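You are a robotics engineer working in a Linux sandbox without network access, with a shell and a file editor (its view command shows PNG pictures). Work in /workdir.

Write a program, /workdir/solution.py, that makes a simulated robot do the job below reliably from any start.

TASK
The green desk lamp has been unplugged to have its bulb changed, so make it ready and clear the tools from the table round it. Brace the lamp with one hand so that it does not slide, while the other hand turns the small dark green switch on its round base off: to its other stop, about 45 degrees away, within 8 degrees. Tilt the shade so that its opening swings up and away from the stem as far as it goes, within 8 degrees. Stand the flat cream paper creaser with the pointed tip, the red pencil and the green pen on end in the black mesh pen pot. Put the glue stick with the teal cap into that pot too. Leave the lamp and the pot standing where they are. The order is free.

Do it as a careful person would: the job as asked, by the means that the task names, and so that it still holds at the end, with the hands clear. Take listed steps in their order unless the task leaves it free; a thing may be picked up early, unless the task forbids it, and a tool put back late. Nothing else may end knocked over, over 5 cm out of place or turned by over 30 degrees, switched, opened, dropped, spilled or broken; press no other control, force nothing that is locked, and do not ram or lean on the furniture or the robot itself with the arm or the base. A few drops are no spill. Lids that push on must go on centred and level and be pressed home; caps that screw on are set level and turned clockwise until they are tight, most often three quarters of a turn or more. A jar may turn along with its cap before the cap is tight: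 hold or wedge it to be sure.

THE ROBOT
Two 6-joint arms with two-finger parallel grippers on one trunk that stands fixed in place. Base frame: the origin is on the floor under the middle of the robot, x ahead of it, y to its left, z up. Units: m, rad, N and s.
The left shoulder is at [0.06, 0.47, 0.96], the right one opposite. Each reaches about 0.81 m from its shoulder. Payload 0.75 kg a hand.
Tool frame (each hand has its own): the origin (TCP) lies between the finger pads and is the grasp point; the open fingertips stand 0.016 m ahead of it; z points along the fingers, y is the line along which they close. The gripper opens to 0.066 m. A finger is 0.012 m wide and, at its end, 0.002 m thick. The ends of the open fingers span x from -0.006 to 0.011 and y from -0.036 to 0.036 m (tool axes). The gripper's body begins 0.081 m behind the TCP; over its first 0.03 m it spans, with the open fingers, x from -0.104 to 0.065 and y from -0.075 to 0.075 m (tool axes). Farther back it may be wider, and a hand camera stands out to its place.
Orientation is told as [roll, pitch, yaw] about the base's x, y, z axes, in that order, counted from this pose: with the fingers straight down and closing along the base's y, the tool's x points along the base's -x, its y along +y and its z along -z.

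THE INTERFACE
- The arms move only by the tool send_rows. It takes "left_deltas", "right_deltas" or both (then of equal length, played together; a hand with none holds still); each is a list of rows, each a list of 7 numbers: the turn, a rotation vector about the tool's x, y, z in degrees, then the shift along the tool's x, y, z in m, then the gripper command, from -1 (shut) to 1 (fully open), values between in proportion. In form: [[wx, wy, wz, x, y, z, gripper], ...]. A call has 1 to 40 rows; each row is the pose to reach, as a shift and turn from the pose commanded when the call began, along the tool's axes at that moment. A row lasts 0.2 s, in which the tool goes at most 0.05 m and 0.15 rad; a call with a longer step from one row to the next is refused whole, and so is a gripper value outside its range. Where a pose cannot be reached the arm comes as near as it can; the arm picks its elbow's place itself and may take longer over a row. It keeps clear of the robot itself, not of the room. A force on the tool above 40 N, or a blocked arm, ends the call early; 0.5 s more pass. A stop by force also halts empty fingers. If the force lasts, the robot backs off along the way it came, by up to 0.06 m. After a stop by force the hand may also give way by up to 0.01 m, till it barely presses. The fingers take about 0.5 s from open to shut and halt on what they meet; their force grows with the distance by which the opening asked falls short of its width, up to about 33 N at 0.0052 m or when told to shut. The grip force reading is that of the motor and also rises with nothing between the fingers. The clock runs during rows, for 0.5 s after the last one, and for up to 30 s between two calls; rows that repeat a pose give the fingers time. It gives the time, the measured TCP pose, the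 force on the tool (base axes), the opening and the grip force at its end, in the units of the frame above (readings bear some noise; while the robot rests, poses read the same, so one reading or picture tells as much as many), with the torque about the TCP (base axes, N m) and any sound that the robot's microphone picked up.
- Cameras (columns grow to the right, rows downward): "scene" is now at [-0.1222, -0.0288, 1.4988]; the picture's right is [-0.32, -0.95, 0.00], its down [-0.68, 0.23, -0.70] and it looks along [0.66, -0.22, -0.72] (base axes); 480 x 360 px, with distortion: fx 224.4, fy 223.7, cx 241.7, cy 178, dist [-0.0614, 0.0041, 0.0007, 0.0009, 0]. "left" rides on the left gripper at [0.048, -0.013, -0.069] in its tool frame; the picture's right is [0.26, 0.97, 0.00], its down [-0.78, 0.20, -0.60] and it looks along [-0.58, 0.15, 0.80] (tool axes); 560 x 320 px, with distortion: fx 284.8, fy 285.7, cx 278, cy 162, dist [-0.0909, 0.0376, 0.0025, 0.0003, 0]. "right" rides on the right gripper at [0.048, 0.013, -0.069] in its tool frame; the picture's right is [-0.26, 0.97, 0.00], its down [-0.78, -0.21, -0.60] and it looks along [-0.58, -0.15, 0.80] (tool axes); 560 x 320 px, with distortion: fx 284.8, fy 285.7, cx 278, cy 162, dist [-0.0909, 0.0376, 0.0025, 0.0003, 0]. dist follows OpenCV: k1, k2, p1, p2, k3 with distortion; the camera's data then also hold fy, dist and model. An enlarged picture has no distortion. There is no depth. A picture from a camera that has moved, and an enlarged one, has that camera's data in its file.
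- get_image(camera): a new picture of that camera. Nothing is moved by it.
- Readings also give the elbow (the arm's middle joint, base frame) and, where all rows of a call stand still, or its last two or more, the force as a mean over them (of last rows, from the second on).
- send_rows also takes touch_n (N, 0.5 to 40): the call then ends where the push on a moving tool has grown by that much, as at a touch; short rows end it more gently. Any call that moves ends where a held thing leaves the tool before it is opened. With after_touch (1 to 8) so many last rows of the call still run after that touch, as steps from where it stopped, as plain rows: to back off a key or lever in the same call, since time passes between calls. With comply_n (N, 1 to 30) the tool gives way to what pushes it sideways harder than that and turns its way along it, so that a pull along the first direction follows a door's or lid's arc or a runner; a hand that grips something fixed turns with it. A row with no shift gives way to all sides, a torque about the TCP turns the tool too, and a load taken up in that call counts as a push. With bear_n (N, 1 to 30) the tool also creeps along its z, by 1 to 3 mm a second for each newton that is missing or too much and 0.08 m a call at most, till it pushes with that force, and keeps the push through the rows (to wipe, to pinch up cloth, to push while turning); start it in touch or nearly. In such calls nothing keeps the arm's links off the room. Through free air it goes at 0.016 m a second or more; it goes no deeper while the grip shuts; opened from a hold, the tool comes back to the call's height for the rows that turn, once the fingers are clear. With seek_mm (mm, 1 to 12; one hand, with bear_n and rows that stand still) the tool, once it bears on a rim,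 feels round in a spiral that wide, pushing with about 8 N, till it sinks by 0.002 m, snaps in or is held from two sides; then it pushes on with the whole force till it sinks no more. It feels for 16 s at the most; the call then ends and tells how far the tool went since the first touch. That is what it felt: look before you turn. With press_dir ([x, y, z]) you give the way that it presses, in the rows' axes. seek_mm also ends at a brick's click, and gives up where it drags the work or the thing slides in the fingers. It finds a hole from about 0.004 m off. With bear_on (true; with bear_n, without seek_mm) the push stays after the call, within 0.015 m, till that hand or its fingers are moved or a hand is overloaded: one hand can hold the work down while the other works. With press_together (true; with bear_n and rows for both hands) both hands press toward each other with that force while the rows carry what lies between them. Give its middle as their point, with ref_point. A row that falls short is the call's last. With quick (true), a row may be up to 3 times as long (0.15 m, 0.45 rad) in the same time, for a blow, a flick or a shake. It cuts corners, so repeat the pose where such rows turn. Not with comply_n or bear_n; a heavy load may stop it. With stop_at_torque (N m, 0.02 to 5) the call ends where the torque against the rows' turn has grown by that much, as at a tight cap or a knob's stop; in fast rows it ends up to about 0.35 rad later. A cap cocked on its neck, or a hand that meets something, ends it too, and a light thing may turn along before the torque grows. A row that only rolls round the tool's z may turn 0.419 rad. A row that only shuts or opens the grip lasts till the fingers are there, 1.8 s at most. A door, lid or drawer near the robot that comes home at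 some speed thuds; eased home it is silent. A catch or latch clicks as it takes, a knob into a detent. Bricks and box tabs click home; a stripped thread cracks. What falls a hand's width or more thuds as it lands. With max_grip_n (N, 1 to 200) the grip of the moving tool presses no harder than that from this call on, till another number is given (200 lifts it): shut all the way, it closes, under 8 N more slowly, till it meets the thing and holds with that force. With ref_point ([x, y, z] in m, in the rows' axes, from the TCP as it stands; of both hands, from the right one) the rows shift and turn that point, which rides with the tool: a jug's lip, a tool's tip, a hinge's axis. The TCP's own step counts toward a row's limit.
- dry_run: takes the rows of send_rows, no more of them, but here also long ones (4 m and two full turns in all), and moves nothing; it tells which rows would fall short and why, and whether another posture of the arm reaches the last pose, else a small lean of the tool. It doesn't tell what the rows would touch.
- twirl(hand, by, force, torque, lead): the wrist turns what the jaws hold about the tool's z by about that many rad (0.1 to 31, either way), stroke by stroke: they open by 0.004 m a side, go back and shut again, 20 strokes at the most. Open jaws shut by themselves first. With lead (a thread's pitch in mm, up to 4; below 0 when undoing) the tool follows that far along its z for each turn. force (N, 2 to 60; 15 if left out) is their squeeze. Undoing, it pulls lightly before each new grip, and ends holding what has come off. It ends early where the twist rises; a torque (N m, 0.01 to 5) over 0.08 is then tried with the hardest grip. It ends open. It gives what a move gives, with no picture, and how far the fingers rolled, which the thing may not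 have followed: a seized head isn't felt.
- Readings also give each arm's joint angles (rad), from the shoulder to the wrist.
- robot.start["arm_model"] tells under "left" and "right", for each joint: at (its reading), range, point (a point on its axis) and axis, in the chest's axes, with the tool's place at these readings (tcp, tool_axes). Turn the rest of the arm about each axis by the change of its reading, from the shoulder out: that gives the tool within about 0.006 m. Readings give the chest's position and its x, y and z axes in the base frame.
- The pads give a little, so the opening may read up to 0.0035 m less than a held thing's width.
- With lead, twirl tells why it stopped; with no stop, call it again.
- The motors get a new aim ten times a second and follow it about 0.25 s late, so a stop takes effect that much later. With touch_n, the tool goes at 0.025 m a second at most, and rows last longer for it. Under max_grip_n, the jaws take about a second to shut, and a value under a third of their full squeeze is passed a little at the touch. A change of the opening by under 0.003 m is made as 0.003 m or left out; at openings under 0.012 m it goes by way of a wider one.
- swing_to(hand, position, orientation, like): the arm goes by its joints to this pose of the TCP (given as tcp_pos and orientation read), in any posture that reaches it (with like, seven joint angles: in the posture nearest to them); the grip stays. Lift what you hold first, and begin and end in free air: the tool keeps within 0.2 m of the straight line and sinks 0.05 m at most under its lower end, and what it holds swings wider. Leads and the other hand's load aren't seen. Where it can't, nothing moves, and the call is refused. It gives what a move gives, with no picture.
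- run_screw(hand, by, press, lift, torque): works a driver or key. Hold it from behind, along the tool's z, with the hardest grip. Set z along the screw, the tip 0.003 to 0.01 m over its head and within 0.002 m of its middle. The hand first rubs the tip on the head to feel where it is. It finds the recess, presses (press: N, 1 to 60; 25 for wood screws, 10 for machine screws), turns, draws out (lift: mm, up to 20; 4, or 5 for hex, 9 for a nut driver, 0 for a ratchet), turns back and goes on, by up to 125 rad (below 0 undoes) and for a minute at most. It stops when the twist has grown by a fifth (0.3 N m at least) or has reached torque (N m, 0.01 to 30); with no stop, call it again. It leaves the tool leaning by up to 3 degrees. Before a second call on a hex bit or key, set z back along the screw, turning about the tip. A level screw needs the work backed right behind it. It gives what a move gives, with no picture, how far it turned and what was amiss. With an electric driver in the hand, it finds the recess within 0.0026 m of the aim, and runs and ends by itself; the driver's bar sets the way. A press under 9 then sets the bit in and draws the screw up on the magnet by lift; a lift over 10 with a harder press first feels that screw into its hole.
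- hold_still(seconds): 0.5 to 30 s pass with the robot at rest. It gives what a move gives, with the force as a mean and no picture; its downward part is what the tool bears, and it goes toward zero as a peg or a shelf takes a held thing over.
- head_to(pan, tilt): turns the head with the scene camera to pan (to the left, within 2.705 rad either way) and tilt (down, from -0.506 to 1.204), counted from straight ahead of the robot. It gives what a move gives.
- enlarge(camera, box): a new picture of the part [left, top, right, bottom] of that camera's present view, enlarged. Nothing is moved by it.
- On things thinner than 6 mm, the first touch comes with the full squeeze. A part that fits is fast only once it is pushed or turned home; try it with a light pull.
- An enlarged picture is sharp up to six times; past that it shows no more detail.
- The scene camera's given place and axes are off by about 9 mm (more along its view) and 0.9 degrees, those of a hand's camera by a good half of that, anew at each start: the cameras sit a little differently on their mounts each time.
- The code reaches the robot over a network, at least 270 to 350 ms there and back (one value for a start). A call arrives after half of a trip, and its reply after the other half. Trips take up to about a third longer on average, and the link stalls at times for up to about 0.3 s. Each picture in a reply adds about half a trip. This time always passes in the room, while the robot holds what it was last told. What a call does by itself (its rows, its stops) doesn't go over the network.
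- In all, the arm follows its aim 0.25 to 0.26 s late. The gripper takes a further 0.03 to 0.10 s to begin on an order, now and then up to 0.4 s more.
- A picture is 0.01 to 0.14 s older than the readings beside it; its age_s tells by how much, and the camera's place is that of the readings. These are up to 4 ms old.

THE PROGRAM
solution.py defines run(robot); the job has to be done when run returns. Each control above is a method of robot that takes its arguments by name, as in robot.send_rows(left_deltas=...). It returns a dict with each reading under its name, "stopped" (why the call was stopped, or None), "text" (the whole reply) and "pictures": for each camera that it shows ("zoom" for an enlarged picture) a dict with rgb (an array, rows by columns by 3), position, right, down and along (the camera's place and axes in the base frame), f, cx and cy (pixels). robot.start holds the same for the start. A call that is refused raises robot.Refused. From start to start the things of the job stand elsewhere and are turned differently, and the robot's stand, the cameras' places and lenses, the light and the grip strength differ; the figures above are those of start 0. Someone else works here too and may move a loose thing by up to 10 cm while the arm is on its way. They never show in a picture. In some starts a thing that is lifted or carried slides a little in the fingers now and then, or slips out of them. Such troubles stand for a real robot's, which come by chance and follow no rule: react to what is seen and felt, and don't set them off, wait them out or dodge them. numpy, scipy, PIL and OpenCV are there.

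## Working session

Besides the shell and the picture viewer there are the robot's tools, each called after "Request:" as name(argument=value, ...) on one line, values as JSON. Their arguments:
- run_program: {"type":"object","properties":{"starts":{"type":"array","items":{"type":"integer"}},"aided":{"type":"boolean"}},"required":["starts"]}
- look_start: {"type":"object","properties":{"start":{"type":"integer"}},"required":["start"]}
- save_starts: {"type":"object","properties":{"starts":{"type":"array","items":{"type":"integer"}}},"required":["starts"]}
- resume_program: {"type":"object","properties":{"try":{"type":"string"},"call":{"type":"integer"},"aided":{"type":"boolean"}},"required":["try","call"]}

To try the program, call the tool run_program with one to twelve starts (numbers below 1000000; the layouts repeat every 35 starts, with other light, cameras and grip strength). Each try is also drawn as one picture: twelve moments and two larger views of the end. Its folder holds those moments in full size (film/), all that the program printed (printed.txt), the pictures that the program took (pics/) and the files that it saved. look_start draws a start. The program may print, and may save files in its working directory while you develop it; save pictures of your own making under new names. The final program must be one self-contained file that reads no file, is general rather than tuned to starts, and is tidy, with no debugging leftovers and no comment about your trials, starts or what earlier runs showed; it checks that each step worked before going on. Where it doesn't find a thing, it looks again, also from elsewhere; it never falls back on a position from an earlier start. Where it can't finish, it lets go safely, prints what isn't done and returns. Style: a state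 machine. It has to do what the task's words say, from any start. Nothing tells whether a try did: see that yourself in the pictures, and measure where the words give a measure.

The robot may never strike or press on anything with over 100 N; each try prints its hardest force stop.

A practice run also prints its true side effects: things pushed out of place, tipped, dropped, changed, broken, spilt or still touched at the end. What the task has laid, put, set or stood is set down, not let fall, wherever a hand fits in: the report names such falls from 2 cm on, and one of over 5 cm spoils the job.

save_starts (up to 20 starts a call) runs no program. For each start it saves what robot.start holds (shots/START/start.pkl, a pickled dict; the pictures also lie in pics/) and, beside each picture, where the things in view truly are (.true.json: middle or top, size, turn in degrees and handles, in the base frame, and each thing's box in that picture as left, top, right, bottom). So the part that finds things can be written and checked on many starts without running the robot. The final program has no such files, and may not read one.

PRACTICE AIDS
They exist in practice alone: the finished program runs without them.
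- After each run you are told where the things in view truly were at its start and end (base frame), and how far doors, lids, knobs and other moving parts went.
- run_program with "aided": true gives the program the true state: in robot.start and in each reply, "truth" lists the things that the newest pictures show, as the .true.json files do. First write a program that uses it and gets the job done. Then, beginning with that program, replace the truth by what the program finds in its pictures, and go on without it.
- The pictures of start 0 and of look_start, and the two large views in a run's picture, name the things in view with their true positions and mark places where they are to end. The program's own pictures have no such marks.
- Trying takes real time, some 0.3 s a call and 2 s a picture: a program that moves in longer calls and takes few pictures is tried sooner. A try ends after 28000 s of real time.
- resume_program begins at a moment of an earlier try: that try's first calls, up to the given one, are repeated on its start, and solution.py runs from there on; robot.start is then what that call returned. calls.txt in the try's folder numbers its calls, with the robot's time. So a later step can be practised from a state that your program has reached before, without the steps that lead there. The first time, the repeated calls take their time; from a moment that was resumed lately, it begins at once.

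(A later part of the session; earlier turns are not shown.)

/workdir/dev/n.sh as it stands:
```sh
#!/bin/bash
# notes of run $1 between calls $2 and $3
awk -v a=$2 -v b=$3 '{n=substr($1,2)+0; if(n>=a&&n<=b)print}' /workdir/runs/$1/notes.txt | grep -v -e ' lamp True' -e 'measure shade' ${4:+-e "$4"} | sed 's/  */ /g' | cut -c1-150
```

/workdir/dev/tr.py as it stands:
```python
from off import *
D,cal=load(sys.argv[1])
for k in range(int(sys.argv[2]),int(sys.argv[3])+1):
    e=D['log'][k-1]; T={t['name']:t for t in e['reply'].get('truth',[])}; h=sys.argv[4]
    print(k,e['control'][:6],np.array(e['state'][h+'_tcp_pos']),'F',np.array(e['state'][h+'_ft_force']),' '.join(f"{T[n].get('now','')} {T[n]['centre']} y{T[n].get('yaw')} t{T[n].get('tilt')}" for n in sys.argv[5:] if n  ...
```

```bash
cd /workdir/dev && python3 tr.py 019_start105 1 75 left 'lamp shade' 'green desk lamp' 2>&1 | cut -c1-220 | awk '{k=$0; sub(/.*\] +[-0-9.]+ \[/,"",k); print}' | awk '{ $0=$0; print }' | sed -n '1p;20,75p' | cut -c1-170
```

```text
1 send_r [0.301 0.47  1.158] F [ 3.  -1.7  1.9] 0.1 [0.492, -0.05, 1.063] yNone tNone  [0.53, -0.03, 0.939] y-90.0 t0
20 send_r [0.375 0.259 1.219] F [1.2 1.5 2.5] 0.1 [0.492, -0.05, 1.063] yNone tNone  [0.53, -0.03, 0.939] y-90.0 t0
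21 get_im [0.375 0.259 1.219] F [1.2 1.5 2.5] 0.1 [0.492, -0.05, 1.063] yNone tNone  [0.53, -0.03, 0.939] y-90.0 t0
22 get_im [0.375 0.259 1.219] F [1.2 1.5 2.5] 0.1 [0.492, -0.05, 1.063] yNone tNone  [0.53, -0.03, 0.939] y-90.0 t0
23 send_r [0.3   0.47  1.156] F [ 3.   0.4 -0.6] 0.1 [0.492, -0.05, 1.063] yNone tNone  [0.53, -0.03, 0.939] y-90.0 t0
24 enlarg [0.3   0.47  1.156] F [ 3.   0.4 -0.6] 0.1 [0.492, -0.05, 1.063] yNone tNone  [0.53, -0.03, 0.939] y-90.0 t0
25 send_r [0.328 0.319 0.966] F [-2.3  2.2 -1.9] 0.1 [0.492, -0.05, 1.063] yNone tNone  [0.53, -0.03, 0.939] y-90.0 t0
26 get_im [0.328 0.319 0.966] F [-2.3  2.2 -1.9] 0.1 [0.492, -0.05, 1.063] yNone tNone  [0.53, -0.03, 0.939] y-90.0 t0
27 get_im [0.328 0.319 0.966] F [-2.3  2.2 -1.9] 0.1 [0.492, -0.05, 1.063] yNone tNone  [0.53, -0.03, 0.939] y-90.0 t0
28 send_r [0.55  0.153 0.954] F [-1.7  0.   0.7] 0.1 [0.492, -0.05, 1.063] yNone tNone  [0.53, -0.03, 0.939] y-90.0 t0
29 get_im [0.55  0.153 0.954] F [-1.7  0.   0.7] 0.1 [0.492, -0.05, 1.063] yNone tNone  [0.53, -0.03, 0.939] y-90.0 t0
30 send_r [0.475 0.107 1.114] F [ 12.8 -16.9   5.9] 0.1 [0.492, -0.05, 1.063] yNone tNone  [0.53, -0.03, 0.939] y-90.0 t0
31 send_r [0.386 0.058 0.959] F [ 0.2 -0.1  0.4] 0.1 [0.492, -0.05, 1.063] yNone tNone  [0.53, -0.03, 0.939] y-90.0 t0
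32 get_im [0.386 0.058 0.959] F [ 0.2 -0.1  0.4] 0.1 [0.492, -0.05, 1.063] yNone tNone  [0.53, -0.03, 0.939] y-90.0 t0
33 send_r [0.308 0.473 1.159] F [ 7.3 -1.3 -0.1] 0.1 [0.492, -0.05, 1.063] yNone tNone  [0.53, -0.03, 0.939] y-90.0 t0
34 send_r [0.308 0.473 1.159] F [ 3.5 -0.1  5.4] 0.1 [0.492, -0.05, 1.063] yNone tNone  [0.53, -0.03, 0.939] y-90.0 t0
35 send_r [0.308 0.473 1.159] F [4.3 0.6 2.9] 0.1 [0.492, -0.05, 1.063] yNone tNone  [0.53, -0.03, 0.939] y-90.0 t0
36 get_im [0.308 0.473 1.159] F [4.3 0.6 2.9] 0.1 [0.492, -0.05, 1.063] yNone tNone  [0.53, -0.03, 0.939] y-90.0 t0
37 get_im [0.308 0.473 1.159] F [4.3 0.6 2.9] 0.1 [0.492, -0.05, 1.063] yNone tNone  [0.53, -0.03, 0.939] y-90.0 t0
38 send_r [0.307 0.473 1.159] F [2.  0.5 0.4] 0.1 [0.492, -0.05, 1.063] yNone tNone  [0.53, -0.03, 0.939] y-90.0 t0
39 get_im [0.307 0.473 1.159] F [2.  0.5 0.4] 0.1 [0.492, -0.05, 1.063] yNone tNone  [0.53, -0.03, 0.939] y-90.0 t0
40 send_r [0.307 0.473 1.159] F [1.1 0.3 0.7] 4.6 [0.49, -0.04, 1.06] yNone tNone  [0.525, -0.023, 0.939] y-96.0 t0
41 send_r [0.307 0.473 1.159] F [1.1 0.4 0.7] 4.6 [0.49, -0.04, 1.06] yNone tNone  [0.525, -0.023, 0.939] y-96.0 t0
42 get_im [0.307 0.473 1.159] F [1.1 0.4 0.7] 4.6 [0.49, -0.04, 1.06] yNone tNone  [0.525, -0.023, 0.939] y-96.0 t0
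43 send_r [0.307 0.473 1.16 ] F [ 0.7 -0.3 -0.9] 4.6 [0.49, -0.04, 1.06] yNone tNone  [0.525, -0.023, 0.939] y-96.0 t0
44 send_r [0.307 0.473 1.16 ] F [ 0.9 -0.5  0.9] 4.6 [0.49, -0.04, 1.06] yNone tNone  [0.525, -0.023, 0.939] y-96.0 t0
45 enlarg [0.307 0.473 1.16 ] F [ 0.9 -0.5  0.9] 4.6 [0.49, -0.04, 1.06] yNone tNone  [0.525, -0.023, 0.939] y-96.0 t0
46 enlarg [0.307 0.473 1.16 ] F [ 0.9 -0.5  0.9] 4.6 [0.49, -0.04, 1.06] yNone tNone  [0.525, -0.023, 0.939] y-96.0 t0
47 enlarg [0.307 0.473 1.16 ] F [ 0.9 -0.5  0.9] 4.6 [0.49, -0.04, 1.06] yNone tNone  [0.525, -0.023, 0.939] y-96.0 t0
48 send_r [0.306 0.473 1.16 ] F [-3.5  0.5 -5.8] 4.6 [0.49, -0.04, 1.06] yNone tNone  [0.525, -0.023, 0.939] y-96.0 t0
49 send_r [ 0.403 -0.002  0.898] F [-3.   5.3 -0.8] 4.6 [0.49, -0.04, 1.06] yNone tNone  [0.525, -0.023, 0.939] y-96.0 t0
50 get_im [ 0.403 -0.002  0.898] F [-3.   5.3 -0.8] 4.6 [0.49, -0.04, 1.06] yNone tNone  [0.525, -0.023, 0.939] y-96.0 t0
51 enlarg [ 0.403 -0.002  0.898] F [-3.   5.3 -0.8] 4.6 [0.49, -0.04, 1.06] yNone tNone  [0.525, -0.023, 0.939] y-96.0 t0
52 send_r [ 0.404 -0.013  0.854] F [-3.6  6.7 -0.5] 4.6 [0.49, -0.04, 1.06] yNone tNone  [0.525, -0.023, 0.939] y-96.0 t0
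53 send_r [ 0.405 -0.016  0.845] F [-2.5  4.8 -0.4] 4.6 [0.49, -0.04, 1.06] yNone tNone  [0.525, -0.023, 0.939] y-96.0 t0
54 send_r [ 0.406 -0.017  0.845] F [ 12.7 -17.5   4.2] 4.6 [0.49, -0.04, 1.06] yNone tNone  [0.525, -0.023, 0.939] y-96.0 t0
55 send_r [ 0.391 -0.003  0.845] F [  8.1 -10.7  -3.5] 4.6 [0.49, -0.04, 1.06] yNone tNone  [0.525, -0.023, 0.939] y-96.0 t0
56 send_r [ 0.389 -0.001  0.896] F [-5.4  8.  -6.1] 4.6 [0.49, -0.04, 1.06] yNone tNone  [0.525, -0.023, 0.939] y-96.0 t0
57 get_im [ 0.389 -0.001  0.896] F [-5.4  8.  -6.1] 4.6 [0.49, -0.04, 1.06] yNone tNone  [0.525, -0.023, 0.939] y-96.0 t0
58 enlarg [ 0.389 -0.001  0.896] F [-5.4  8.  -6.1] 4.6 [0.49, -0.04, 1.06] yNone tNone  [0.525, -0.023, 0.939] y-96.0 t0
59 send_r [0.434 0.129 0.963] F [ 14.1 -14.6   0.3] 4.6 [0.49, -0.04, 1.06] yNone tNone  [0.525, -0.023, 0.939] y-96.0 t0
60 send_r [0.442 0.153 0.968] F [ 5.  -6.  -0.5] 4.6 [0.49, -0.04, 1.06] yNone tNone  [0.525, -0.023, 0.939] y-96.0 t0
61 get_im [0.442 0.153 0.968] F [ 5.  -6.  -0.5] 4.6 [0.49, -0.04, 1.06] yNone tNone  [0.525, -0.023, 0.939] y-96.0 t0
62 enlarg [0.442 0.153 0.968] F [ 5.  -6.  -0.5] 4.6 [0.49, -0.04, 1.06] yNone tNone  [0.525, -0.023, 0.939] y-96.0 t0
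63 send_r [0.441 0.152 0.961] F [-5.7  6.5 -3.6] 4.6 [0.49, -0.04, 1.06] yNone tNone  [0.525, -0.023, 0.939] y-96.0 t0
64 send_r [0.441 0.151 0.958] F [-9.6  7.9 -5.2] 4.6 [0.49, -0.04, 1.06] yNone tNone  [0.525, -0.023, 0.939] y-96.0 t0
65 send_r [0.441 0.151 0.962] F [ 2.3 -1.7 -1.8] 4.6 [0.49, -0.04, 1.06] yNone tNone  [0.525, -0.023, 0.939] y-96.0 t0
66 send_r [0.442 0.151 0.96 ] F [-4.8  4.7 -3.7] 4.6 [0.49, -0.04, 1.06] yNone tNone  [0.525, -0.023, 0.939] y-96.0 t0
67 send_r [0.442 0.131 0.853] F [ 4.1 -2.5 -0.2] 4.6 [0.49, -0.04, 1.06] yNone tNone  [0.525, -0.023, 0.939] y-96.0 t0
68 get_im [0.442 0.131 0.853] F [ 4.1 -2.5 -0.2] 4.6 [0.49, -0.04, 1.06] yNone tNone  [0.525, -0.023, 0.939] y-96.0 t0
69 enlarg [0.442 0.131 0.853] F [ 4.1 -2.5 -0.2] 4.6 [0.49, -0.04, 1.06] yNone tNone  [0.525, -0.023, 0.939] y-96.0 t0
70 send_r [0.441 0.131 0.853] F [0.  0.8 0.8] 4.6 [0.49, -0.04, 1.06] yNone tNone  [0.525, -0.023, 0.939] y-96.0 t0
71 send_r [0.437 0.137 0.891] F [ 6.  -5.2 -1.3] 4.6 [0.49, -0.04, 1.06] yNone tNone  [0.525, -0.023, 0.939] y-96.0 t0
72 send_r [0.437 0.139 0.929] F [-4.6  3.4 -5.4] 4.6 [0.49, -0.04, 1.06] yNone tNone  [0.525, -0.023, 0.939] y-96.0 t0
73 send_r [0.433 0.214 1.   ] F [15.5 -6.2  0.8] 4.6 [0.49, -0.04, 1.06] yNone tNone  [0.525, -0.023, 0.939] y-96.0 t0
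74 send_r [0.434 0.214 0.999] F [ 5.6  0.9 -0.6] 4.6 [0.49, -0.04, 1.06] yNone tNone  [0.525, -0.023, 0.939] y-96.0 t0
75 send_r [0.434 0.214 1.   ] F [ 1.3 -0.7 -1.7] 4.6 [0.49, -0.04, 1.06] yNone tNone  [0.525, -0.023, 0.939] y-96.0 t0
```

```bash
cd /workdir/dev && ./n.sh 019_start105 10 48 | cut -c1-200; python3 tr.py 019_start105 34 44 right 'lamp shade' 'green desk lamp' | cut -c1-170; cat rp.py; cat off.py; cat rec.py
```

```text
#17 l [338,511,1213] miss [4,1,-3] F2 n2
#19 look 1 False [0,0,0]
#20 l [375,258,1219] miss [-1,-1,1] F3 n2
#22 look 1 False [0,0,0]
#23 l [300,470,1156] miss [0,0,-2] F3 n2
#23 pot True [466,146,750] [0.149 1. ] T[440,140,799] y108 t0
#24 table glue stick c0.89 s1.00 [441,-12,798] [0. 0. 1.] T[411,-14,798] y170 t0
#24 inpot glue stick c0.07 s1.00 [460,151,801] [ 0.2 0.03 -0.98] T[411,-14,798] y170 t0
#24 table pen c0.88 s1.00 [381,-71,755] [-1. 0.08 0. ] T[353,-69,755] y175 t0
#24 inpot pen c0.18 s1.00 [458,148,812] [ 0.57 0.06 -0.82] T[353,-69,755] y175 t0
#24 table paper creaser c0.91 s1.00 [561,-175,752] [-0.96 0.28 0. ] T[522,-172,752] y163 t0
#24 inpot paper creaser c0.15 s1.00 [476,165,834] [-0.32 -0.09 -0.94] T[522,-172,752] y163 t0
#24 table pencil c0.95 s1.00 [345,113,754] [-0.4 0.92 0. ] T[321,111,754] y112 t0
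#24 inpot pencil c0.05 s1.00 [471,123,839] [ 0.08 -0.1 -0.99] T[321,111,754] y112 t0
#25 l [328,319,965] miss [-1,1,0] F4 n2
#27 look 1 True [-7,-3,2]
#28 l [545,151,956] miss [1,1,2] F2 n3
#29 look 1 True [3,4,-2]
#31 l [387,67,953] miss [0,0,-1] F0 n4
#32 look 1 True [1,1,2]
#34 l [301,470,1160] miss [1,0,2] F6 n2
#35 r [335,-325,961] miss [0,0,-5] F4 n2
#37 look -1 True [-3,-6,1]
#38 r [537,-164,949] miss [-1,1,2] F8 n3
#39 look -1 True [-1,-1,-3]
#41 r [389,-79,947] miss [0,-1,0] F3 n4
#42 look -1 True [-2,1,-2]
#44 r [301,-468,1158] miss [0,2,0] F6 n2
#46 pot True [435,140,750] [0.294 1. ] T[440,140,799] y108 t0
#47 table glue stick c0.91 s1.00 [407,-14,798] [0. 0. 1.] T[411,-14,798] y170 t0
#47 inpot glue stick c0.07 s1.00 [449,148,801] [ 0.2 0.03 -0.98] T[411,-14,798] y170 t0
#47 table pen c0.88 s1.00 [351,-71,755] [-1. 0.09 0. ] T[353,-69,755] y175 t0
#47 inpot pen c0.17 s1.00 [426,141,813] [ 0.56 0.06 -0.83] T[353,-69,755] y175 t0
#47 table paper creaser c0.98 s1.00 [519,-171,752] [-0.96 0.29 0. ] T[522,-172,752] y163 t0
#47 inpot paper creaser c0.22 s1.00 [465,145,837] [-0.04 0.21 -0.98] T[522,-172,752] y163 t0
#47 table pencil c0.97 s1.00 [316,110,754] [-0.39 0.92 0. ] T[321,111,754] y112 t0
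#47 inpot pencil c0.07 s1.00 [449,116,830] [ 0.2 0.42 -0.89] T[321,111,754] y112 t0
#47 == choose None t131 cpu41 mb349
#47 == reach glue stick t131 cpu41 mb349
#47 grasp l az-72 t15 3.23 [-6,0,43]
#48 l open 0.05 0.05
34 send_r [ 0.301 -0.47   1.155] F [-1.2 -0.1  0.7] 0.1 [0.492, -0.05, 1.063] yNone tNone  [0.53, -0.03, 0.939] y-90.0 t0
35 send_r [ 0.335 -0.325  0.961] F [-3.4 -1.  -2. ] 0.1 [0.492, -0.05, 1.063] yNone tNone  [0.53, -0.03, 0.939] y-90.0 t0
36 get_im [ 0.335 -0.325  0.961] F [-3.4 -1.  -2. ] 0.1 [0.492, -0.05, 1.063] yNone tNone  [0.53, -0.03, 0.939] y-90.0 t0
37 get_im [ 0.335 -0.325  0.961] F [-3.4 -1.  -2. ] 0.1 [0.492, -0.05, 1.063] yNone tNone  [0.53, -0.03, 0.939] y-90.0 t0
38 send_r [ 0.546 -0.167  0.951] F [7.9 1.  2.2] 0.1 [0.492, -0.05, 1.063] yNone tNone  [0.53, -0.03, 0.939] y-90.0 t0
39 get_im [ 0.546 -0.167  0.951] F [7.9 1.  2.2] 0.1 [0.492, -0.05, 1.063] yNone tNone  [0.53, -0.03, 0.939] y-90.0 t0
40 send_r [ 0.386 -0.054  1.031] F [-0.1 -1.5  2.8] 4.6 [0.49, -0.04, 1.06] yNone tNone  [0.525, -0.023, 0.939] y-96.0 t0
41 send_r [ 0.389 -0.078  0.942] F [-1.  -2.8 -0.7] 4.6 [0.49, -0.04, 1.06] yNone tNone  [0.525, -0.023, 0.939] y-96.0 t0
42 get_im [ 0.389 -0.078  0.942] F [-1.  -2.8 -0.7] 4.6 [0.49, -0.04, 1.06] yNone tNone  [0.525, -0.023, 0.939] y-96.0 t0
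43 send_r [ 0.307 -0.464  1.158] F [ 0.7  0.  -7.3] 4.6 [0.49, -0.04, 1.06] yNone tNone  [0.525, -0.023, 0.939] y-96.0 t0
44 send_r [ 0.307 -0.464  1.158] F [ 4.1 -0.1  4.2] 4.6 [0.49, -0.04, 1.06] yNone tNone  [0.525, -0.023, 0.939] y-96.0 t0
from snap import *
def desk_at(r,call,state=None):
    D,cal=load(r); s=[s for s in D['desk'] if s['call']==call and (state is None or s['state']==state)][-1]
    rig=Rig(SimpleNamespace(start=D['start'])); cal.state,cal.play=D['log'][call-1]['cal']; rig.calibration=cal; rig.state=D['log'][call-1]['state']; rig.overview=D['overview']
    d=Desk(rig); d.lamp.place=np.r_[s['lamp'][0],0,0][:5]; d.lamp.angles=s['lamp'][1]; d.pot.centre=s['pot']; d.footholds=s['footholds']
    for t,v in zip(d.tools,s['tools']): t.put(*v)
    rig.table=d.table=TableMap([cal.scene_view(D['overview'])]); d.table.wood=cv2.imdecode(s['table'][1],0)>0
    C=Clutter.__new__(Clutter); C.low=np.r_[TableMap.LOW,TABLE+.005]; C.taken=np.zeros((140,230,34),bool); C.taken[tuple(D['clutter'].T)]=True; C.distances=distance_transform_edt(~C.taken)*.005; d.clutter=C
    return D,d,s
import sys,glob,pickle,time; sys.path.insert(0,'/workdir')
from mont import mont
exec('\n'.join(open(f).read() for f in sorted(glob.glob('/workdir/src/[1-9]*.py'))))
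np.set_printoptions(precision=3,suppress=True,linewidth=200)
def load(run):
    D=pickle.load(open(f'/workdir/runs/{run}/log.pkl','rb'))
    cal=Calibration(); cal.__dict__.update(D['cal']); return D,cal
def rq(e,h): return np.delete(np.array(e['state'][h+'_joint angles']),2)
def hand_pics(D):
    for k,e in enumerate(D['log']):
        if e['control']=='get_image' and e['kw']['camera'] in SIDES: h=e['kw']['camera']; yield k,e,h,e['reply']['pictures'][h]
def recal(run,verbose=True):
    """replay calibration offline"""
    D,old=load(run); cal=Calibration(); cal.mount=old.mount
    T=TableMap([cal.scene_view(t) for t in D['tiles']]); done=set(); V=[]; prev=None; msg=[]
    for k,e,h,p in hand_pics(D):
        s=SIDES[h]; q=rq(e,h)
        if s not in done: cal.fit_fingertips(s,[p]); done.add(s)
        if prev is not None and np.abs(q-prev).max()<1e-3: continue
        prev=q
        clear=View(p,*cal.camera_in_tool(s)).hide(finger_solids(e['state'][h+'_opening'])).clear
        b=forward(s,q+cal.joint_errors(s,q))[0]
        ok=cal.register(s,q,p,clear,T,D['overview']); a=forward(s,q+cal.joint_errors(s,q))[0]
        msg.append(f"{h[0]}:{length(a-b)*1000:.1f}" if ok else h[0]+':FAIL'); V.append((s,q,p,clear,cal.play[s].copy(),ok))
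    if verbose: print(run,' '.join(msg))
    return D,cal,[View(p,*cal.hand_pose(s,q,None,pl),c) for s,q,p,c,pl,ok in V]
def cached():
    C=pickle.load(open('/workdir/dev/recal.pkl','rb'))
    for r,(c,V) in C.items():
        D,cal=load(r); cal.__dict__.update(c)
        yield r,D,cal,[View(*v) for v in V]
def truth0(D):
    T={t['name']:t for t in D['start']['truth']}
    for e in D['log'][:14]:
        for t in e['reply'].get('truth',[]): T.setdefault(t['name'],t)
    for k,t in D['truth'].items(): T.setdefault(k,t)
    return T
def draw(view,outline,origin,axes,im=None,col=(255,0,255),k=1):
    im=cv2.resize(view.rgb[...,::-1].copy(),None,fx=k,fy=k,interpolation=cv2.INTER_CUBIC) if im is None else im
    p,t,o=(outline[:,j:j+3]@axes.T for j in(0,3,6)); p=p+origin; r=unit(p-view.position)
    a=unit(np.cross(t,r)+o-r*(o*r).sum(-1,keepdims=True)+1e-9)
    for u in view.project(p+a*outline[:,9:10]): cv2.circle(im,tuple(np.round(((u+.5)*k-.5)*16).clip(-1e6,1e6).astype(int).tolist()),14,col,-1,cv2.LINE_AA,4)
    return im
def crop(im,view,p,size,out=240,k=1):
    u=(view.project(np.array(p))+.5)*k-.5; s=size*view.focal[0]*k/max((p-view.position)@view.axes[:,2],.01)
    return cv2.warpAffine(im,np.float32([[2*s/out,0,u[0]-s],[0,2*s/out,u[1]-s]]),(out,out),flags=cv2.INTER_LINEAR|cv2.WARP_INVERSE_MAP)
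def zooms(D,cal): return [cal.scene_view(e['reply']['pictures']['zoom']) for e in D['log'] if e['control']=='enlarge']
def drawlamp(v,L,k=1):
    im=draw(v,L.BODY,*L.frame(),k=k)
    for p in L.OUTLINES: draw(v,L.OUTLINES[p],*L.part_frame(p),im,k=k)
    return im
def showclutter(M,C):
    h=(C.taken*np.arange(1,C.taken.shape[2]+1)).max(2)*5; h=cv2.resize(h.astype(np.float32),M.rgb.shape[1::-1],interpolation=cv2.INTER_NEAREST)
    im=(M.rgb[...,::-1]*.6).astype(np.uint8); col=cv2.applyColorMap((h*1.5).clip(0,255).astype(np.uint8),cv2.COLORMAP_JET); im[h>0]=col[h>0]
    return im[::-1,::-1][60:660,100:-50]


# ---- development recorder
import pickle, time, resource
LOG, TRUTH, NOTES, SNAP, DESK = [], {}, [], [], []
def note(*a):
    s = ' '.join(np.array2string(x, precision=3, suppress_small=True) if isinstance(x, np.ndarray) else (f'{x:.2f}' if isinstance(x, float) else str(x)) for x in a)
    NOTES.append('#%d ' % len(LOG) + s)
def mm(v): return str(np.round(np.array(v) * 1000).astype(int).tolist()).replace(' ', '')
def tru(name):
    t = TRUTH.get(name.replace('paper creaser', 'bone folder').replace('switch', 'lamp switch').replace('shade', 'lamp shade'), {})
    return t['now'] if 'now' in t else f"T{mm(t['centre'])} y{t['yaw']:.0f} t{t['tilt']}" if t else ''
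def wrapm(cls, name, after):
    f = getattr(cls, name)
    def g(self, *a, **k):
        r = f(self, *a, **k); after(self, r, *a, **k); return r
    g.__name__ = name; setattr(cls, name, g)
_call = Rig.call
def _logged(self, control, **kw):
    r = _call(self, control, **kw)
    for t in r.get('truth', []): TRUTH[t['name']] = t
    keep = dict(r)
    if 'pictures' in keep: keep['pictures'] = {c: dict(p, rgb=cv2.imencode('.png', p['rgb'])[1]) for c, p in keep['pictures'].items()}
    LOG.append(dict(control=control, kw=kw, reply=keep, state={k: v for k, v in self.state.items() if k not in ('pictures', 'text', 'truth')},
                    cal=(self.calibration.state.copy(), {k: v.copy() for k, v in self.calibration.play.items()})))
    for p in r.get('pictures', {}).values(): p['call'] = len(LOG)
    if r.get('stopped'): note('STOPPED', r['stopped'])
    return r
Rig.call = _logged
_reg = Calibration.register
def _register(self, side, q, *a):
    b = forward(side, q + self.joint_errors(side, q))[0]; ok = _reg(self, side, q, *a)
    note('  look', side, ok, mm(forward(side, q + self.joint_errors(side, q))[0] - b)); return ok
Calibration.register = _register
wrapm(Arm, 'follow', lambda s, r, w, *a, **k: note('   ', s.name[0], mm(s.pose()[0]), 'miss', mm(s.pose()[0] - forward(s.side, np.array(w)[-1])[0]), 'F%.0f' % length(s.rig.state[s.name + '_ft_force']), 'n%d' % len(w)))
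wrapm(Arm, 'set_opening', lambda s, r, o: note('   ', s.name[0], 'open', round(o, 3), s.opening()))
def vs(views): return [(v.picture.get('call'), v.position, v.axes, cv2.imencode('.png', v.clear)[1], None if 'call' in v.picture else dict(v.picture, rgb=cv2.imencode('.jpg', v.rgb)[1])) for v in views]
def seen(kind):
    def f(s, r, views, *a):
        if kind == 'grip': views, a = [views, a[0]], a[1:]
        if hasattr(r, 'centre'):
            note(' ', kind, s.name, 'c%.2f s%.2f' % (r.clarity, r.seen), mm(r.centre), r.axes[:, 0].round(2), mm(r.values * [1, 1, 1, .0573, .0573, 1, 1, 1]) if kind == 'grip' else mm(r.values * [1, 1, .0573]) if kind == 'near' else '', tru(s.name))
            SNAP.append(dict(call=len(LOG), kind=kind, name=s.name, views=vs(views), found=vars(r), args=[getattr(x, 'centre', x) for x in a]))
    return f
for n, k in (('sight_on_table', 'table'), ('sight_nearby', 'near'), ('sight_in_grip', 'grip'), ('sight_in_pot', 'inpot')): wrapm(Tool, n, seen(k))
def _pot(s, r, views):
    note('  pot', r, mm(s.centre), np.array(evidence(views, s.OUTLINE, s.centre, np.eye(3))), tru('pen pot'))
    SNAP.append(dict(call=len(LOG), kind='pot', name='pot', views=vs(views), found=dict(centre=s.centre, axes=np.eye(3))))
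wrapm(Pot, 'find', _pot)
def _meas(s, r, part, views):
    note('  measure', part, r, float(np.degrees(s.angles[part])), tru(part))
    SNAP.append(dict(call=len(LOG), kind='part', name=part, views=vs(views), found=dict(zip(('centre', 'axes'), s.part_frame(part))), place=s.place))
wrapm(Lamp, 'measure', _meas)
wrapm(Lamp, 'track', lambda s, r, v: note('  lamp', r, mm(s.place[:2]), float(np.degrees(s.place[2]) + 90), np.degrees(s.place[3:]).round(1), tru('green desk lamp')))
wrapm(Lamp, 'offset', lambda s, r, *a: note('  offset', mm(r)))
def att(a, q):
    z = forward(a.side, q)[1][:, 2]; return f"{a.name[0]} az{np.degrees(bearing(z)):.0f} t{np.degrees(np.arccos(np.clip(-z[2], -1, 1))):.0f}"
wrapm(Desk, 'plan_grasp', lambda s, r, t: note('  grasp', att(r.arm, r.q[2]), r.merit, 'relay' * bool(r.takers), mm(r.grip[0])))
wrapm(Desk, 'plan_lift', lambda s, r, *a: note('  lift', mm(r[0])))
wrapm(Desk, 'plan_braced_push', lambda s, r, p: note('  push', att(r.push.arm, r.push.q[2]), r.push.merit, r.push.offsets, 'brace', att(r.brace.arm, r.brace.q[2]), r.brace.merit, mm(r.brace.tcps[-1])))
wrapm(Desk, 'gentlest_insert', lambda s, r, arm, *a, **k: k and r and note('  insert', att(arm, r[0].q[3]), r[0].merit, mm(r[0].feet - s.pot.centre), r[0].upward))
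def _state(name):
    f = getattr(Job, name)
    def g(self):
        note('==', name, self.task, 't%.0f' % self.rig.state['clock'], 'cpu%.0f' % time.process_time(), 'mb%d' % (resource.getrusage(0).ru_maxrss >> 10))
        DESK.append(dict(call=len(LOG), state=name, task=self.task, lamp=(self.lamp.place.copy(), dict(self.lamp.angles)), pot=self.pot.centre.copy(),
                         tools=[(t.place, t.centre.copy(), t.axes.copy()) for t in self.desk.tools], joints=[a.joints() for a in self.arms], openings=[a.opening() for a in self.arms],
                         grasp=self.grasp and (self.grasp.arm.name, self.grasp.grip), footholds=self.desk.footholds,
                         table=self.desk.table and (self.desk.table.position, cv2.imencode('.png', self.desk.table.wood.astype(np.uint8))[1])))
        open('notes.txt', 'w').write('\n'.join(NOTES) + '\n')
        try: return f(self)
        except Trouble as e: note('!!', e); raise
    g.__name__ = name; setattr(Job, name, g)
for n in 'calibrate review choose search brace push check_part reach take aim insert release check_pot put_down recover give_up report'.split(): _state(n)
def run(robot):
    job = Job(robot)
    try: job.run()
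    finally:
        open('notes.txt', 'w').write('\n'.join(NOTES) + '\n')
        pickle.dump(dict(log=LOG, snap=SNAP, desk=DESK, start=robot.start, cal=job.rig.calibration.__dict__, truth=TRUTH, overview=job.rig.overview,
                         clutter=job.desk.clutter and np.argwhere(job.desk.clutter.taken)), open('log.pkl', 'wb'))
```

```bash
cd /workdir && cat src/20_views.py; cat dev/snap.py dev/sub.py
```

```text
# ---------------------------------------------------------------- pictures

PIXEL = 0.001


class View:
    """A picture with its camera's lens and calibrated pose."""

    def __init__(self, picture, position, axes, clear=None):
        self.picture, self.position, self.axes = picture, position, axes
        self.rgb = picture["rgb"]
        self.size = np.array(self.rgb.shape[1::-1])
        self.focal = np.array([picture["f"], picture.get("fy", picture["f"])])
        self.centre = np.array([picture["cx"], picture["cy"]])
        self.dist = np.array(picture.get("dist", np.zeros(5)), float)
        self.clear = np.ones(self.rgb.shape[:2], np.uint8) if clear is None else clear

    @cached_property
    def colours(self):
        return colour_maps(self.rgb, self.clear > 0)

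    @cached_property
    def edges(self):
        """For each pixel, the way across the edges there as a vector at twice its angle; NaN where it is unseen."""
        down, right = np.gradient(np.log(blur(self.rgb, 0.8) + 10), axis=(0, 1))
        terms = right ** 2 - down ** 2, 2 * right * down, right ** 2 + down ** 2
        cosine, sine, total = (blur(term.mean(-1), 1.3) for term in terms)
        vectors = np.dstack([cosine, sine]) / (total[..., None] + 0.0004)
        return np.where(self.clear[..., None] > 0, vectors, np.float32("nan"))

    def project(self, points):
        local = (points - self.position) @ self.axes
        depth = np.maximum(local[..., 2], 1e-4)
        x, y = np.clip(local[..., 0] / depth, -1.6, 1.6), np.clip(local[..., 1] / depth, -1.6, 1.6)
        k1, k2, p1, p2, k3 = self.dist
        r2 = x * x + y * y
        gain = 1 + r2 * (k1 + r2 * (k2 + r2 * k3))
        bent = [x * gain + 2 * p1 * x * y + p2 * (r2 + 2 * x * x), y * gain + p1 * (r2 + 2 * y * y) + 2 * p2 * x * y]
        return np.stack(bent, -1) * self.focal + self.centre

    def colour_at(self, points, colour):
        """How well the picture fits a colour (or one for each column) at a 2-D array of points."""
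        pixels = self.project(points).astype(np.float32)
        pixels[(pixels[..., 1] < 0) | (pixels[..., 1] > self.size[1] - 1)] = -1e5
        pixels[..., 1] += colour * self.size[1]
        return cv2.remap(self.colours.reshape(-1, self.size[0]), pixels, None, cv2.INTER_LINEAR, borderValue=np.nan)

    def edges_along(self, loops):
        """How well the picture's edges follow rows of points that form closed curves, from -1 to 1 at each point."""
        pixels = self.project(loops)
        x, y = np.moveaxis(unit(np.roll(pixels, 1, 1) - np.roll(pixels, -1, 1) + 1e-9), -1, 0)
        edges = cv2.remap(self.edges, pixels.astype(np.float32), None, cv2.INTER_LINEAR, borderValue=(np.nan, np.nan))
        return edges[..., 0] * (y * y - x * x) - 2 * edges[..., 1] * x * y

    def outline(self, points):
        """The outline of a convex solid in the picture."""
        ahead = points[(points - self.position) @ self.axes[:, 2] > 0.004]
        return cv2.convexHull(np.round(self.project(ahead)).astype(np.int32)) if len(ahead) > 2 else None

    def hide(self, solids):
        """Mark what lies behind these convex solids as unseen."""
        for outline in map(self.outline, solids):
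            if outline is not None:
                cv2.fillConvexPoly(self.clear, outline, 0)
        return self

    def unmasked(self):
        return View(self.picture, self.position, self.axes)

    def local_rays(self, pixels):
        lens = np.array([[self.focal[0], 0, self.centre[0]], [0, self.focal[1], self.centre[1]], [0, 0, 1]])
        flat = cv2.undistortPoints(np.array(pixels, float).reshape(-1, 1, 2), lens, self.dist).reshape(-1, 2)
        return np.c_[flat, np.ones(len(flat))]

    def on_level(self, pixels, z):
        return meet_level(self.position, self.local_rays(pixels) @ self.axes.T, z)

    def resample(self, points, image=None):
        """The picture's colours at a 2-D array of points, and which of them are seen."""
        pixels = np.concatenate([self.project(points[k:k + 20]).astype(np.float32) for k in range(0, len(points), 20)])
        image = self.rgb if image is None else image
        return (cv2.remap(image, pixels, None, cv2.INTER_LINEAR, borderMode=cv2.BORDER_REPLICATE),
                cv2.remap(self.clear, pixels, None, cv2.INTER_NEAREST) > 0)


def meet_level(origin, rays, z):
    return origin + rays * ((z - origin[2]) / rays[..., 2:])


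def camera_axes(picture):
    return turn(turn_vector(np.array([picture["right"], picture["down"], picture["along"]]).T))


def level_grid(low, high, z):
    """Points of a level patch: rows run along x, columns along y."""
    x, y = np.meshgrid(*[np.arange(start, end - 1e-6, PIXEL) for start, end in zip(low, high)], indexing="ij")
    return np.stack([x, y, np.full_like(x, z)], -1).astype(np.float32)


def blur(image, sigma):
    return cv2.GaussianBlur(image.astype(np.float32), (0, 0), sigma)


def shrink(mask, size):
    return cv2.erode(mask.astype(np.uint8), np.ones((size, size), np.uint8)) > 0


def wooden(image, warmth=1.14):
    r, g, b = np.moveaxis(blur(image, 1.2), -1, 0)
    return (r > 1.06 * g) & (r > warmth * b) & (r > 18) & (r < 2.8 * g)


def ramp(value, low, high):
    return np.clip((value - low) / (high - low), 0, 1)


LAMP_GREEN, DARK_GREEN, RED, PEN_GREEN, TEAL, WHITE, BLACK, GREY = range(8)


def colour_maps(image, seen):
    """How well each pixel fits each of the colours above, from 0 to 1; NaN where it is unseen."""
    r, g, b = np.moveaxis(np.log(blur(image, 0.8) + 4), -1, 0)
    green, blue = g - r, b - g
    wood = (green < -0.25) & (green > -0.8) & (blue < -0.45) & seen
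    level = np.median(r[wood]) if wood.mean() > 0.03 else 4.75
    lit = ramp(g - level, -1.9, -1.4)
    pale = ramp(np.abs(green), 0.3, 0.15) * ramp(np.abs(blue), 0.45, 0.25)
    maps = np.array([
        ramp(green, -0.22, -0.02) * ramp(blue, -0.3, -0.55) * lit,
        ramp(green, 0.15, 0.45) * ramp(blue, -0.3, -0.55),
        ramp(blue - green, 0.1, 0.6) * ramp(green, -0.2, -0.4),
        ramp(green, -0.05, 0.25) * ramp(blue, -1.0, -0.75) * ramp(blue, 0.0, -0.15) * lit,
        ramp(green, 0.2, 0.5) * ramp(blue, -0.45, -0.28) * lit,
        ramp(b - level, -0.55, 0.75) * pale,
        ramp(r - level, 0.15, -0.85),
        ramp(b - r, -0.7, 0.0) * ramp(g - level, 0.7, 0.3)], np.float32)
    return np.where(seen, maps, np.float32("nan"))


def grain(image, seen):
    """The wood's grain with even contrast, and where there is wood."""
    mask = shrink(wooden(image) & seen, 5)
    grey = np.log(image.astype(np.float32) @ np.float32([0.5, 0.4, 0.1]) + 5) * mask
    band = mask * (blur(grey, 1) / (blur(mask, 1) + 1e-4) - blur(grey, 4) / (blur(mask, 4) + 1e-4))
    return band / np.sqrt(blur(band * band, 10) + 1e-5), mask


class TableMap(View):
    """Enlarged scene pictures, stitched into what that camera would see looking straight down."""

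    LOW, HIGH = np.array([0.15, -0.55]), np.array([0.85, 0.60])

    def __init__(self, views):
        self.points = level_grid(self.LOW, self.HIGH, TABLE)
        position, self.scene_axes = views[0].position, views[0].axes
        total, weight = 0, 0
        for view in views:
            image, seen = view.resample(self.points)
            share = cv2.distanceTransform(seen.astype(np.uint8), cv2.DIST_L2, 3).clip(0, 200)
            total, weight = total + image * share[..., None], weight + share
        row, column = (position[:2] - self.LOW) / PIXEL
        picture = {"rgb": (total / np.maximum(weight, 1e-3)[..., None]).astype(np.uint8),
                   "f": (position[2] - TABLE) / PIXEL, "cx": column, "cy": row}
        super().__init__(picture, position, np.array([[0, 1, 0], [1, 0, 0], [0, 0, -1.0]]),
                         (weight > 0).astype(np.uint8))
        self.grain, self.wood = grain(self.rgb, weight > 0)

    def cell(self, point):
        index = np.round((np.asarray(point)[..., :2] - self.LOW) / PIXEL).astype(int)
        return np.clip(index, 0, np.array(self.clear.shape) - 1)

    def scene_rays(self, points):
        return (points - self.position) @ self.scene_axes

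    def match(self, view, scene_pose, reach, tolerance):
        """Pixels of a hand picture whose grain is found in the map, with the scene camera's rays to it."""
        (top, left), (bottom, right) = self.cell(view.position - 0.4), self.cell(view.position + 0.4)
        points = self.points[top:bottom, left:right]

        def corrected(map_points):
            return meet_level(scene_pose[0], self.scene_rays(map_points) @ scene_pose[1].T, TABLE)

        image, seen = view.resample(corrected(points))
        distance = length(points - view.position)
        band, mask = grain(image, seen & (distance < min(0.48, 3.0 * (view.position[2] - TABLE))))
        padded = np.pad(self.grain, reach)[top:, left:]
        half = 24 if mask.sum() > 20000 else 15
        step = int(np.clip(np.sqrt(mask.sum() / 150), 7, 24))
        found = []
        for i in range(half, band.shape[0] - half, step):
            for j in range(half, band.shape[1] - half, step):
                patch = np.s_[i - half:i + half + 1, j - half:j + half + 1]
                if mask[patch].mean() < 0.6:
                    continue
                window = padded[i - half:i + half + 1 + 2 * reach, j - half:j + half + 1 + 2 * reach]
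                fit = cv2.matchTemplate(window, band[patch], cv2.TM_CCOEFF_NORMED)
                _, best, _, (col, row) = cv2.minMaxLoc(fit)
                if best > 0.33 and 0 < col < 2 * reach and 0 < row < 2 * reach:
                    shift = [row - reach + peak(*fit[row - 1:row + 2, col]),
                             col - reach + peak(*fit[row, col - 1:col + 2]), 0]
                    found.append((points[i, j], points[i, j] + PIXEL * np.array(shift)))
        if len(found) < 12:
            return None
        expected, actual = np.array(found).transpose(1, 0, 2)
        _, agree = cv2.findHomography(expected[:, :2] / PIXEL, actual[:, :2] / PIXEL, cv2.RANSAC, tolerance / PIXEL)
        if agree is None or agree.sum() < max(12, 0.2 * len(found)):
            return None
        agree = agree.ravel() > 0
        return view.local_rays(view.project(corrected(expected[agree]))), self.scene_rays(actual[agree])


def peak(before, best, after):
    return 0.5 * (before - after) / (before - 2 * best + after - 1e-9)


# ---------------------------------------------------------------- calibration

# Outline of the two open fingertips as the right hand's camera sees them (tool axes).
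FINGER_OUTLINES = np.array([
    [(15.3, -49.1, -20), (8.2, -32.1, 16), (-1.7, -32.2, 16), (-7.2, -30.6, -20)],
    [(-17.4, 37.2, -20), (-1.4, 32.7, 16), (8.5, 32.9, 16), (14.6, 51.6, -20)]]) / 1000


class Calibration:
    """Running estimate of what the readings get wrong.

    It holds the pose error of the scene camera and, for each arm, the joints' zero errors, their
    sag under load and the pose error of the hand camera. Each hand picture that is matched with
    the table map refines it; the joints' play at that moment is estimated along with it.
    """

    SCENE_SPREAD = [0.012] * 3 + [0.01] * 3
    ARM_SPREAD = [0.015, 0.015, 0.02, 0.04, 0.03, 0.08] + [0.002, 0.003, 0.006, 0.006] + [0.005] * 3 + [0.006] * 3
    PLAY = np.array([0.002, 0.0015, 0.002, 0.002, 0.003, 0.0025])

    def __init__(self):
        self.state = np.zeros(6 + 2 * len(self.ARM_SPREAD))
        self.information = np.diag(np.array(self.SCENE_SPREAD + 2 * self.ARM_SPREAD) ** -2.0)
        self.play = {side: np.zeros(6) for side in SIDES.values()}
        self.matches = {side: 0 for side in SIDES.values()}
        self.mount = {}

    def part(self, side):
        start = 6 + (side < 0) * len(self.ARM_SPREAD)
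        return slice(start, start + len(self.ARM_SPREAD))

    def scene_pose(self, position, axes, state=None):
        error = (self.state if state is None else state)[:6]
        return position + axes @ error[:3], axes @ turn(error[3:])

    def scene_view(self, picture):
        return View(picture, *self.scene_pose(np.array(picture["position"]), camera_axes(picture)))

    def joint_errors(self, side, q, state=None, play=None):
        error = (self.state if state is None else state)[self.part(side)]
        return error[:6] + np.r_[0, error[6:10] * joint_loads(side, q), 0] + (self.play[side] if play is None else play)

    def camera_in_tool(self, side, state=None):
        error = (self.state if state is None else state)[self.part(side)]
        position, axes = self.mount[side]
        return position + error[10:13], turn(error[13:]) @ axes

    def hand_pose(self, side, q, state=None, play=None):
        tcp, axes, _, _ = forward(side, q + self.joint_errors(side, q, state, play))
        position, lens_axes = self.camera_in_tool(side, state)
        return tcp + axes @ position, axes @ lens_axes

    def update(self, side, misfit):
        """Gauss-Newton steps on misfit(state, play), weighed against what is known so far."""
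        count = len(self.state)
        prior = np.zeros((count + 6, count + 6))
        prior[:count, :count], prior[count:, count:] = self.information, np.diag(self.PLAY ** -2)
        start = np.r_[self.state, np.zeros(6)]
        active = np.r_[:6, self.part(side), count:count + 6]
        z = start.copy()
        for _ in range(3):
            residual = misfit(z[:count], z[count:])
            slope = np.zeros((len(residual), len(z)))
            for k in active:
                nudged = z + 1e-6 * (np.arange(len(z)) == k)
                slope[:, k] = (misfit(nudged[:count], nudged[count:]) - residual) / 1e-6
            total = prior + slope.T @ slope
            z = z - np.linalg.solve(total, prior @ (z - start) + slope.T @ residual)
        information = np.linalg.inv(np.linalg.inv(total)[:count, :count])
        return z[:count], z[count:], information, (z - start) @ prior @ (z - start)

    def register(self, side, q, picture, clear, table, scene_picture):
        """Match a hand picture with the map and learn from it. Tells whether that worked."""
        state, play = self.state, self.play[side]
        scene = np.array(scene_picture["position"]), camera_axes(scene_picture)
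        stages = [(14, 0.0015, [0]), (5, 0.001, [0])]
        if self.matches[side] < 2:
            stages.insert(0, (55, 0.002, [0] if self.matches[side] else np.arange(-0.12, 0.13, 0.04)))
        for reach, tolerance, rolls in stages:
            views = [View(picture, *self.hand_pose(side, q + roll * np.eye(6)[5], state, play), clear)
                     for roll in rolls]
            found = [table.match(view, self.scene_pose(*scene, state), reach, tolerance) for view in views]
            if not any(found):
                return False
            hand_rays, scene_rays = max(filter(None, found), key=lambda pairs: len(pairs[0]))
            noise = np.array([0.0004, 0.0007]) * np.sqrt(max(1, len(hand_rays) / 12))

            def misfit(state, play):
                position, axes = self.hand_pose(side, q, state, play)
                origin, scene_axes = self.scene_pose(*scene, state)
                by_hand = meet_level(position, hand_rays @ axes.T, TABLE)
                gap = by_hand - meet_level(origin, scene_rays @ scene_axes.T, TABLE)
                return (gap[:, :2] / noise).ravel()

            state, play, information, surprise = self.update(side, misfit)
        if surprise > 120:
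            return False
        self.state, self.play[side], self.information = state, play, information
        self.matches[side] += 1
        return True

    def fit_fingertips(self, side, picture):
        """Find where the hand camera sits from the outline of the open fingers."""
        red = blur(np.log(picture["rgb"][..., 0] + 10.0), 0.8)
        view = View(picture, *self.mount[side])
        corners = FINGER_OUTLINES * [1, -side, 1]
        points = np.concatenate([np.linspace(finger[k], finger[k + 1], n)[1:-1]
                                 for finger in corners for k, n in enumerate((22, 10, 22))])
        along = np.concatenate([np.tile(finger[k + 1] - finger[k], (n - 2, 1))
                                for finger in corners for k, n in enumerate((22, 10, 22))])
        outward = -side * unit(view.project(points + 0.01 * along) - view.project(points)) @ [[0, -1], [1, 0]]

        def sharpness(shifts, width):
            pixels = view.project(points - shifts[:, None])
            return np.tanh(2 * (sample(red, pixels + width * outward) - sample(red, pixels - width * outward))).mean(1)

        shift = np.zeros(3)
        for span, step, width in ((0.016, 0.001, 3.0), (0.0015, 0.00025, 1.2)):
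            shifts = shift + np.array(combinations(*[np.arange(-span, span + step / 2, step)] * 3)).T
            edge = np.concatenate([sharpness(some, width) for some in np.array_split(shifts, 20)])
            shift = shifts[edge.argmax()]
        if edge.max() < 0.35:
            return
        seen = view.project(corners.reshape(-1, 3) - shift)

        def misfit(state, _):
            placed = View(picture, *self.camera_in_tool(side, state))
            return ((placed.project(corners.reshape(-1, 3)) - seen) / 2.5).ravel()

        self.state, _, self.information, _ = self.update(side, misfit)


def sample(image, pixels):
    return map_coordinates(image, [pixels[..., 1], pixels[..., 0]], order=1, mode="nearest")
from off import *
def pic(D,call):
    p=list(D['log'][call-1]['reply']['pictures'].values())[0]; return dict(p,rgb=cv2.imdecode(p['rgb'],1))
def views(D,s):
    return [View(pic(D,c) if c else dict(p,rgb=cv2.imdecode(p['rgb'],1)),pos,ax,cv2.imdecode(cl,0)) for c,pos,ax,cl,p in s['views']]
def truth_at(D,call,name):
    name=name.replace('paper creaser','bone folder').replace('pot','pen pot')
    for e in D['log'][call-1:max(call-4,0):-1]:
        for t in e['reply'].get('truth',[]):
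            if t['name']==name: return t
TOOLS={t.name:t for t in the_tools()}
def outline_of(s): return Pot.OUTLINE if s['kind']=='pot' else Lamp.OUTLINES[s['name']] if s['kind']=='part' else TOOLS[s['name']].outline
def tile(v,outline,c,a,size=.13,out=320,more=None):
    im=(255*(v.rgb[...,::-1]/255.)**.6).astype(np.uint8); im[v.clear==0]=im[v.clear==0]*[1,.8,.8]+[0,0,0]
    im=draw(v,outline,c,a,im)
    if more: im=draw(v,outline,*more,im,col=(255,255,0))
    if v.size[0]==560: return cv2.resize(im,(out,out*320//560),interpolation=cv2.INTER_AREA)
    return crop(im,v,c,size,out)
def show(items,size=.13,cols=4,out=320):
    ims=[]
    for r,call,kind,*name in items:
        D,cal=load(r); s=[s for s in D['snap'] if s['call']==call and s['kind']==kind and (not name or s['name']==name[0])][0]
        V=views(D,s); V=[v for k,v in enumerate(V) if k==0 or s['views'][k][0]!=s['views'][k-1][0]]
        for v in V[:2]:
            im=tile(v,outline_of(s),s['found']['centre'],s['found']['axes'],size,out); cv2.putText(im,f"{r[9:]} #{call}",(3,14),0,.5,(0,255,255),1); ims.append(im)
    mont(ims,'/workdir/v/a.png',cols)
def sub(f,a,b):
    f='/workdir/src/'+{'G':'10_geometry','V':'20_views','T':'30_things','S':'40_planning','A':'50_arm','P':'60_plans','J':'70_job','R':'../dev/rec'}[f]+'.py'
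    s=open(f).read()
    if isinstance(a,tuple):
        i=s.index(a[0]); j=s.index(a[1],i+1); s=s[:i]+b+s[j:]
    else:
        assert s.count(a)==1,(f,a,s.count(a)); s=s.replace(a,b)
    open(f,'w').write(s)
```

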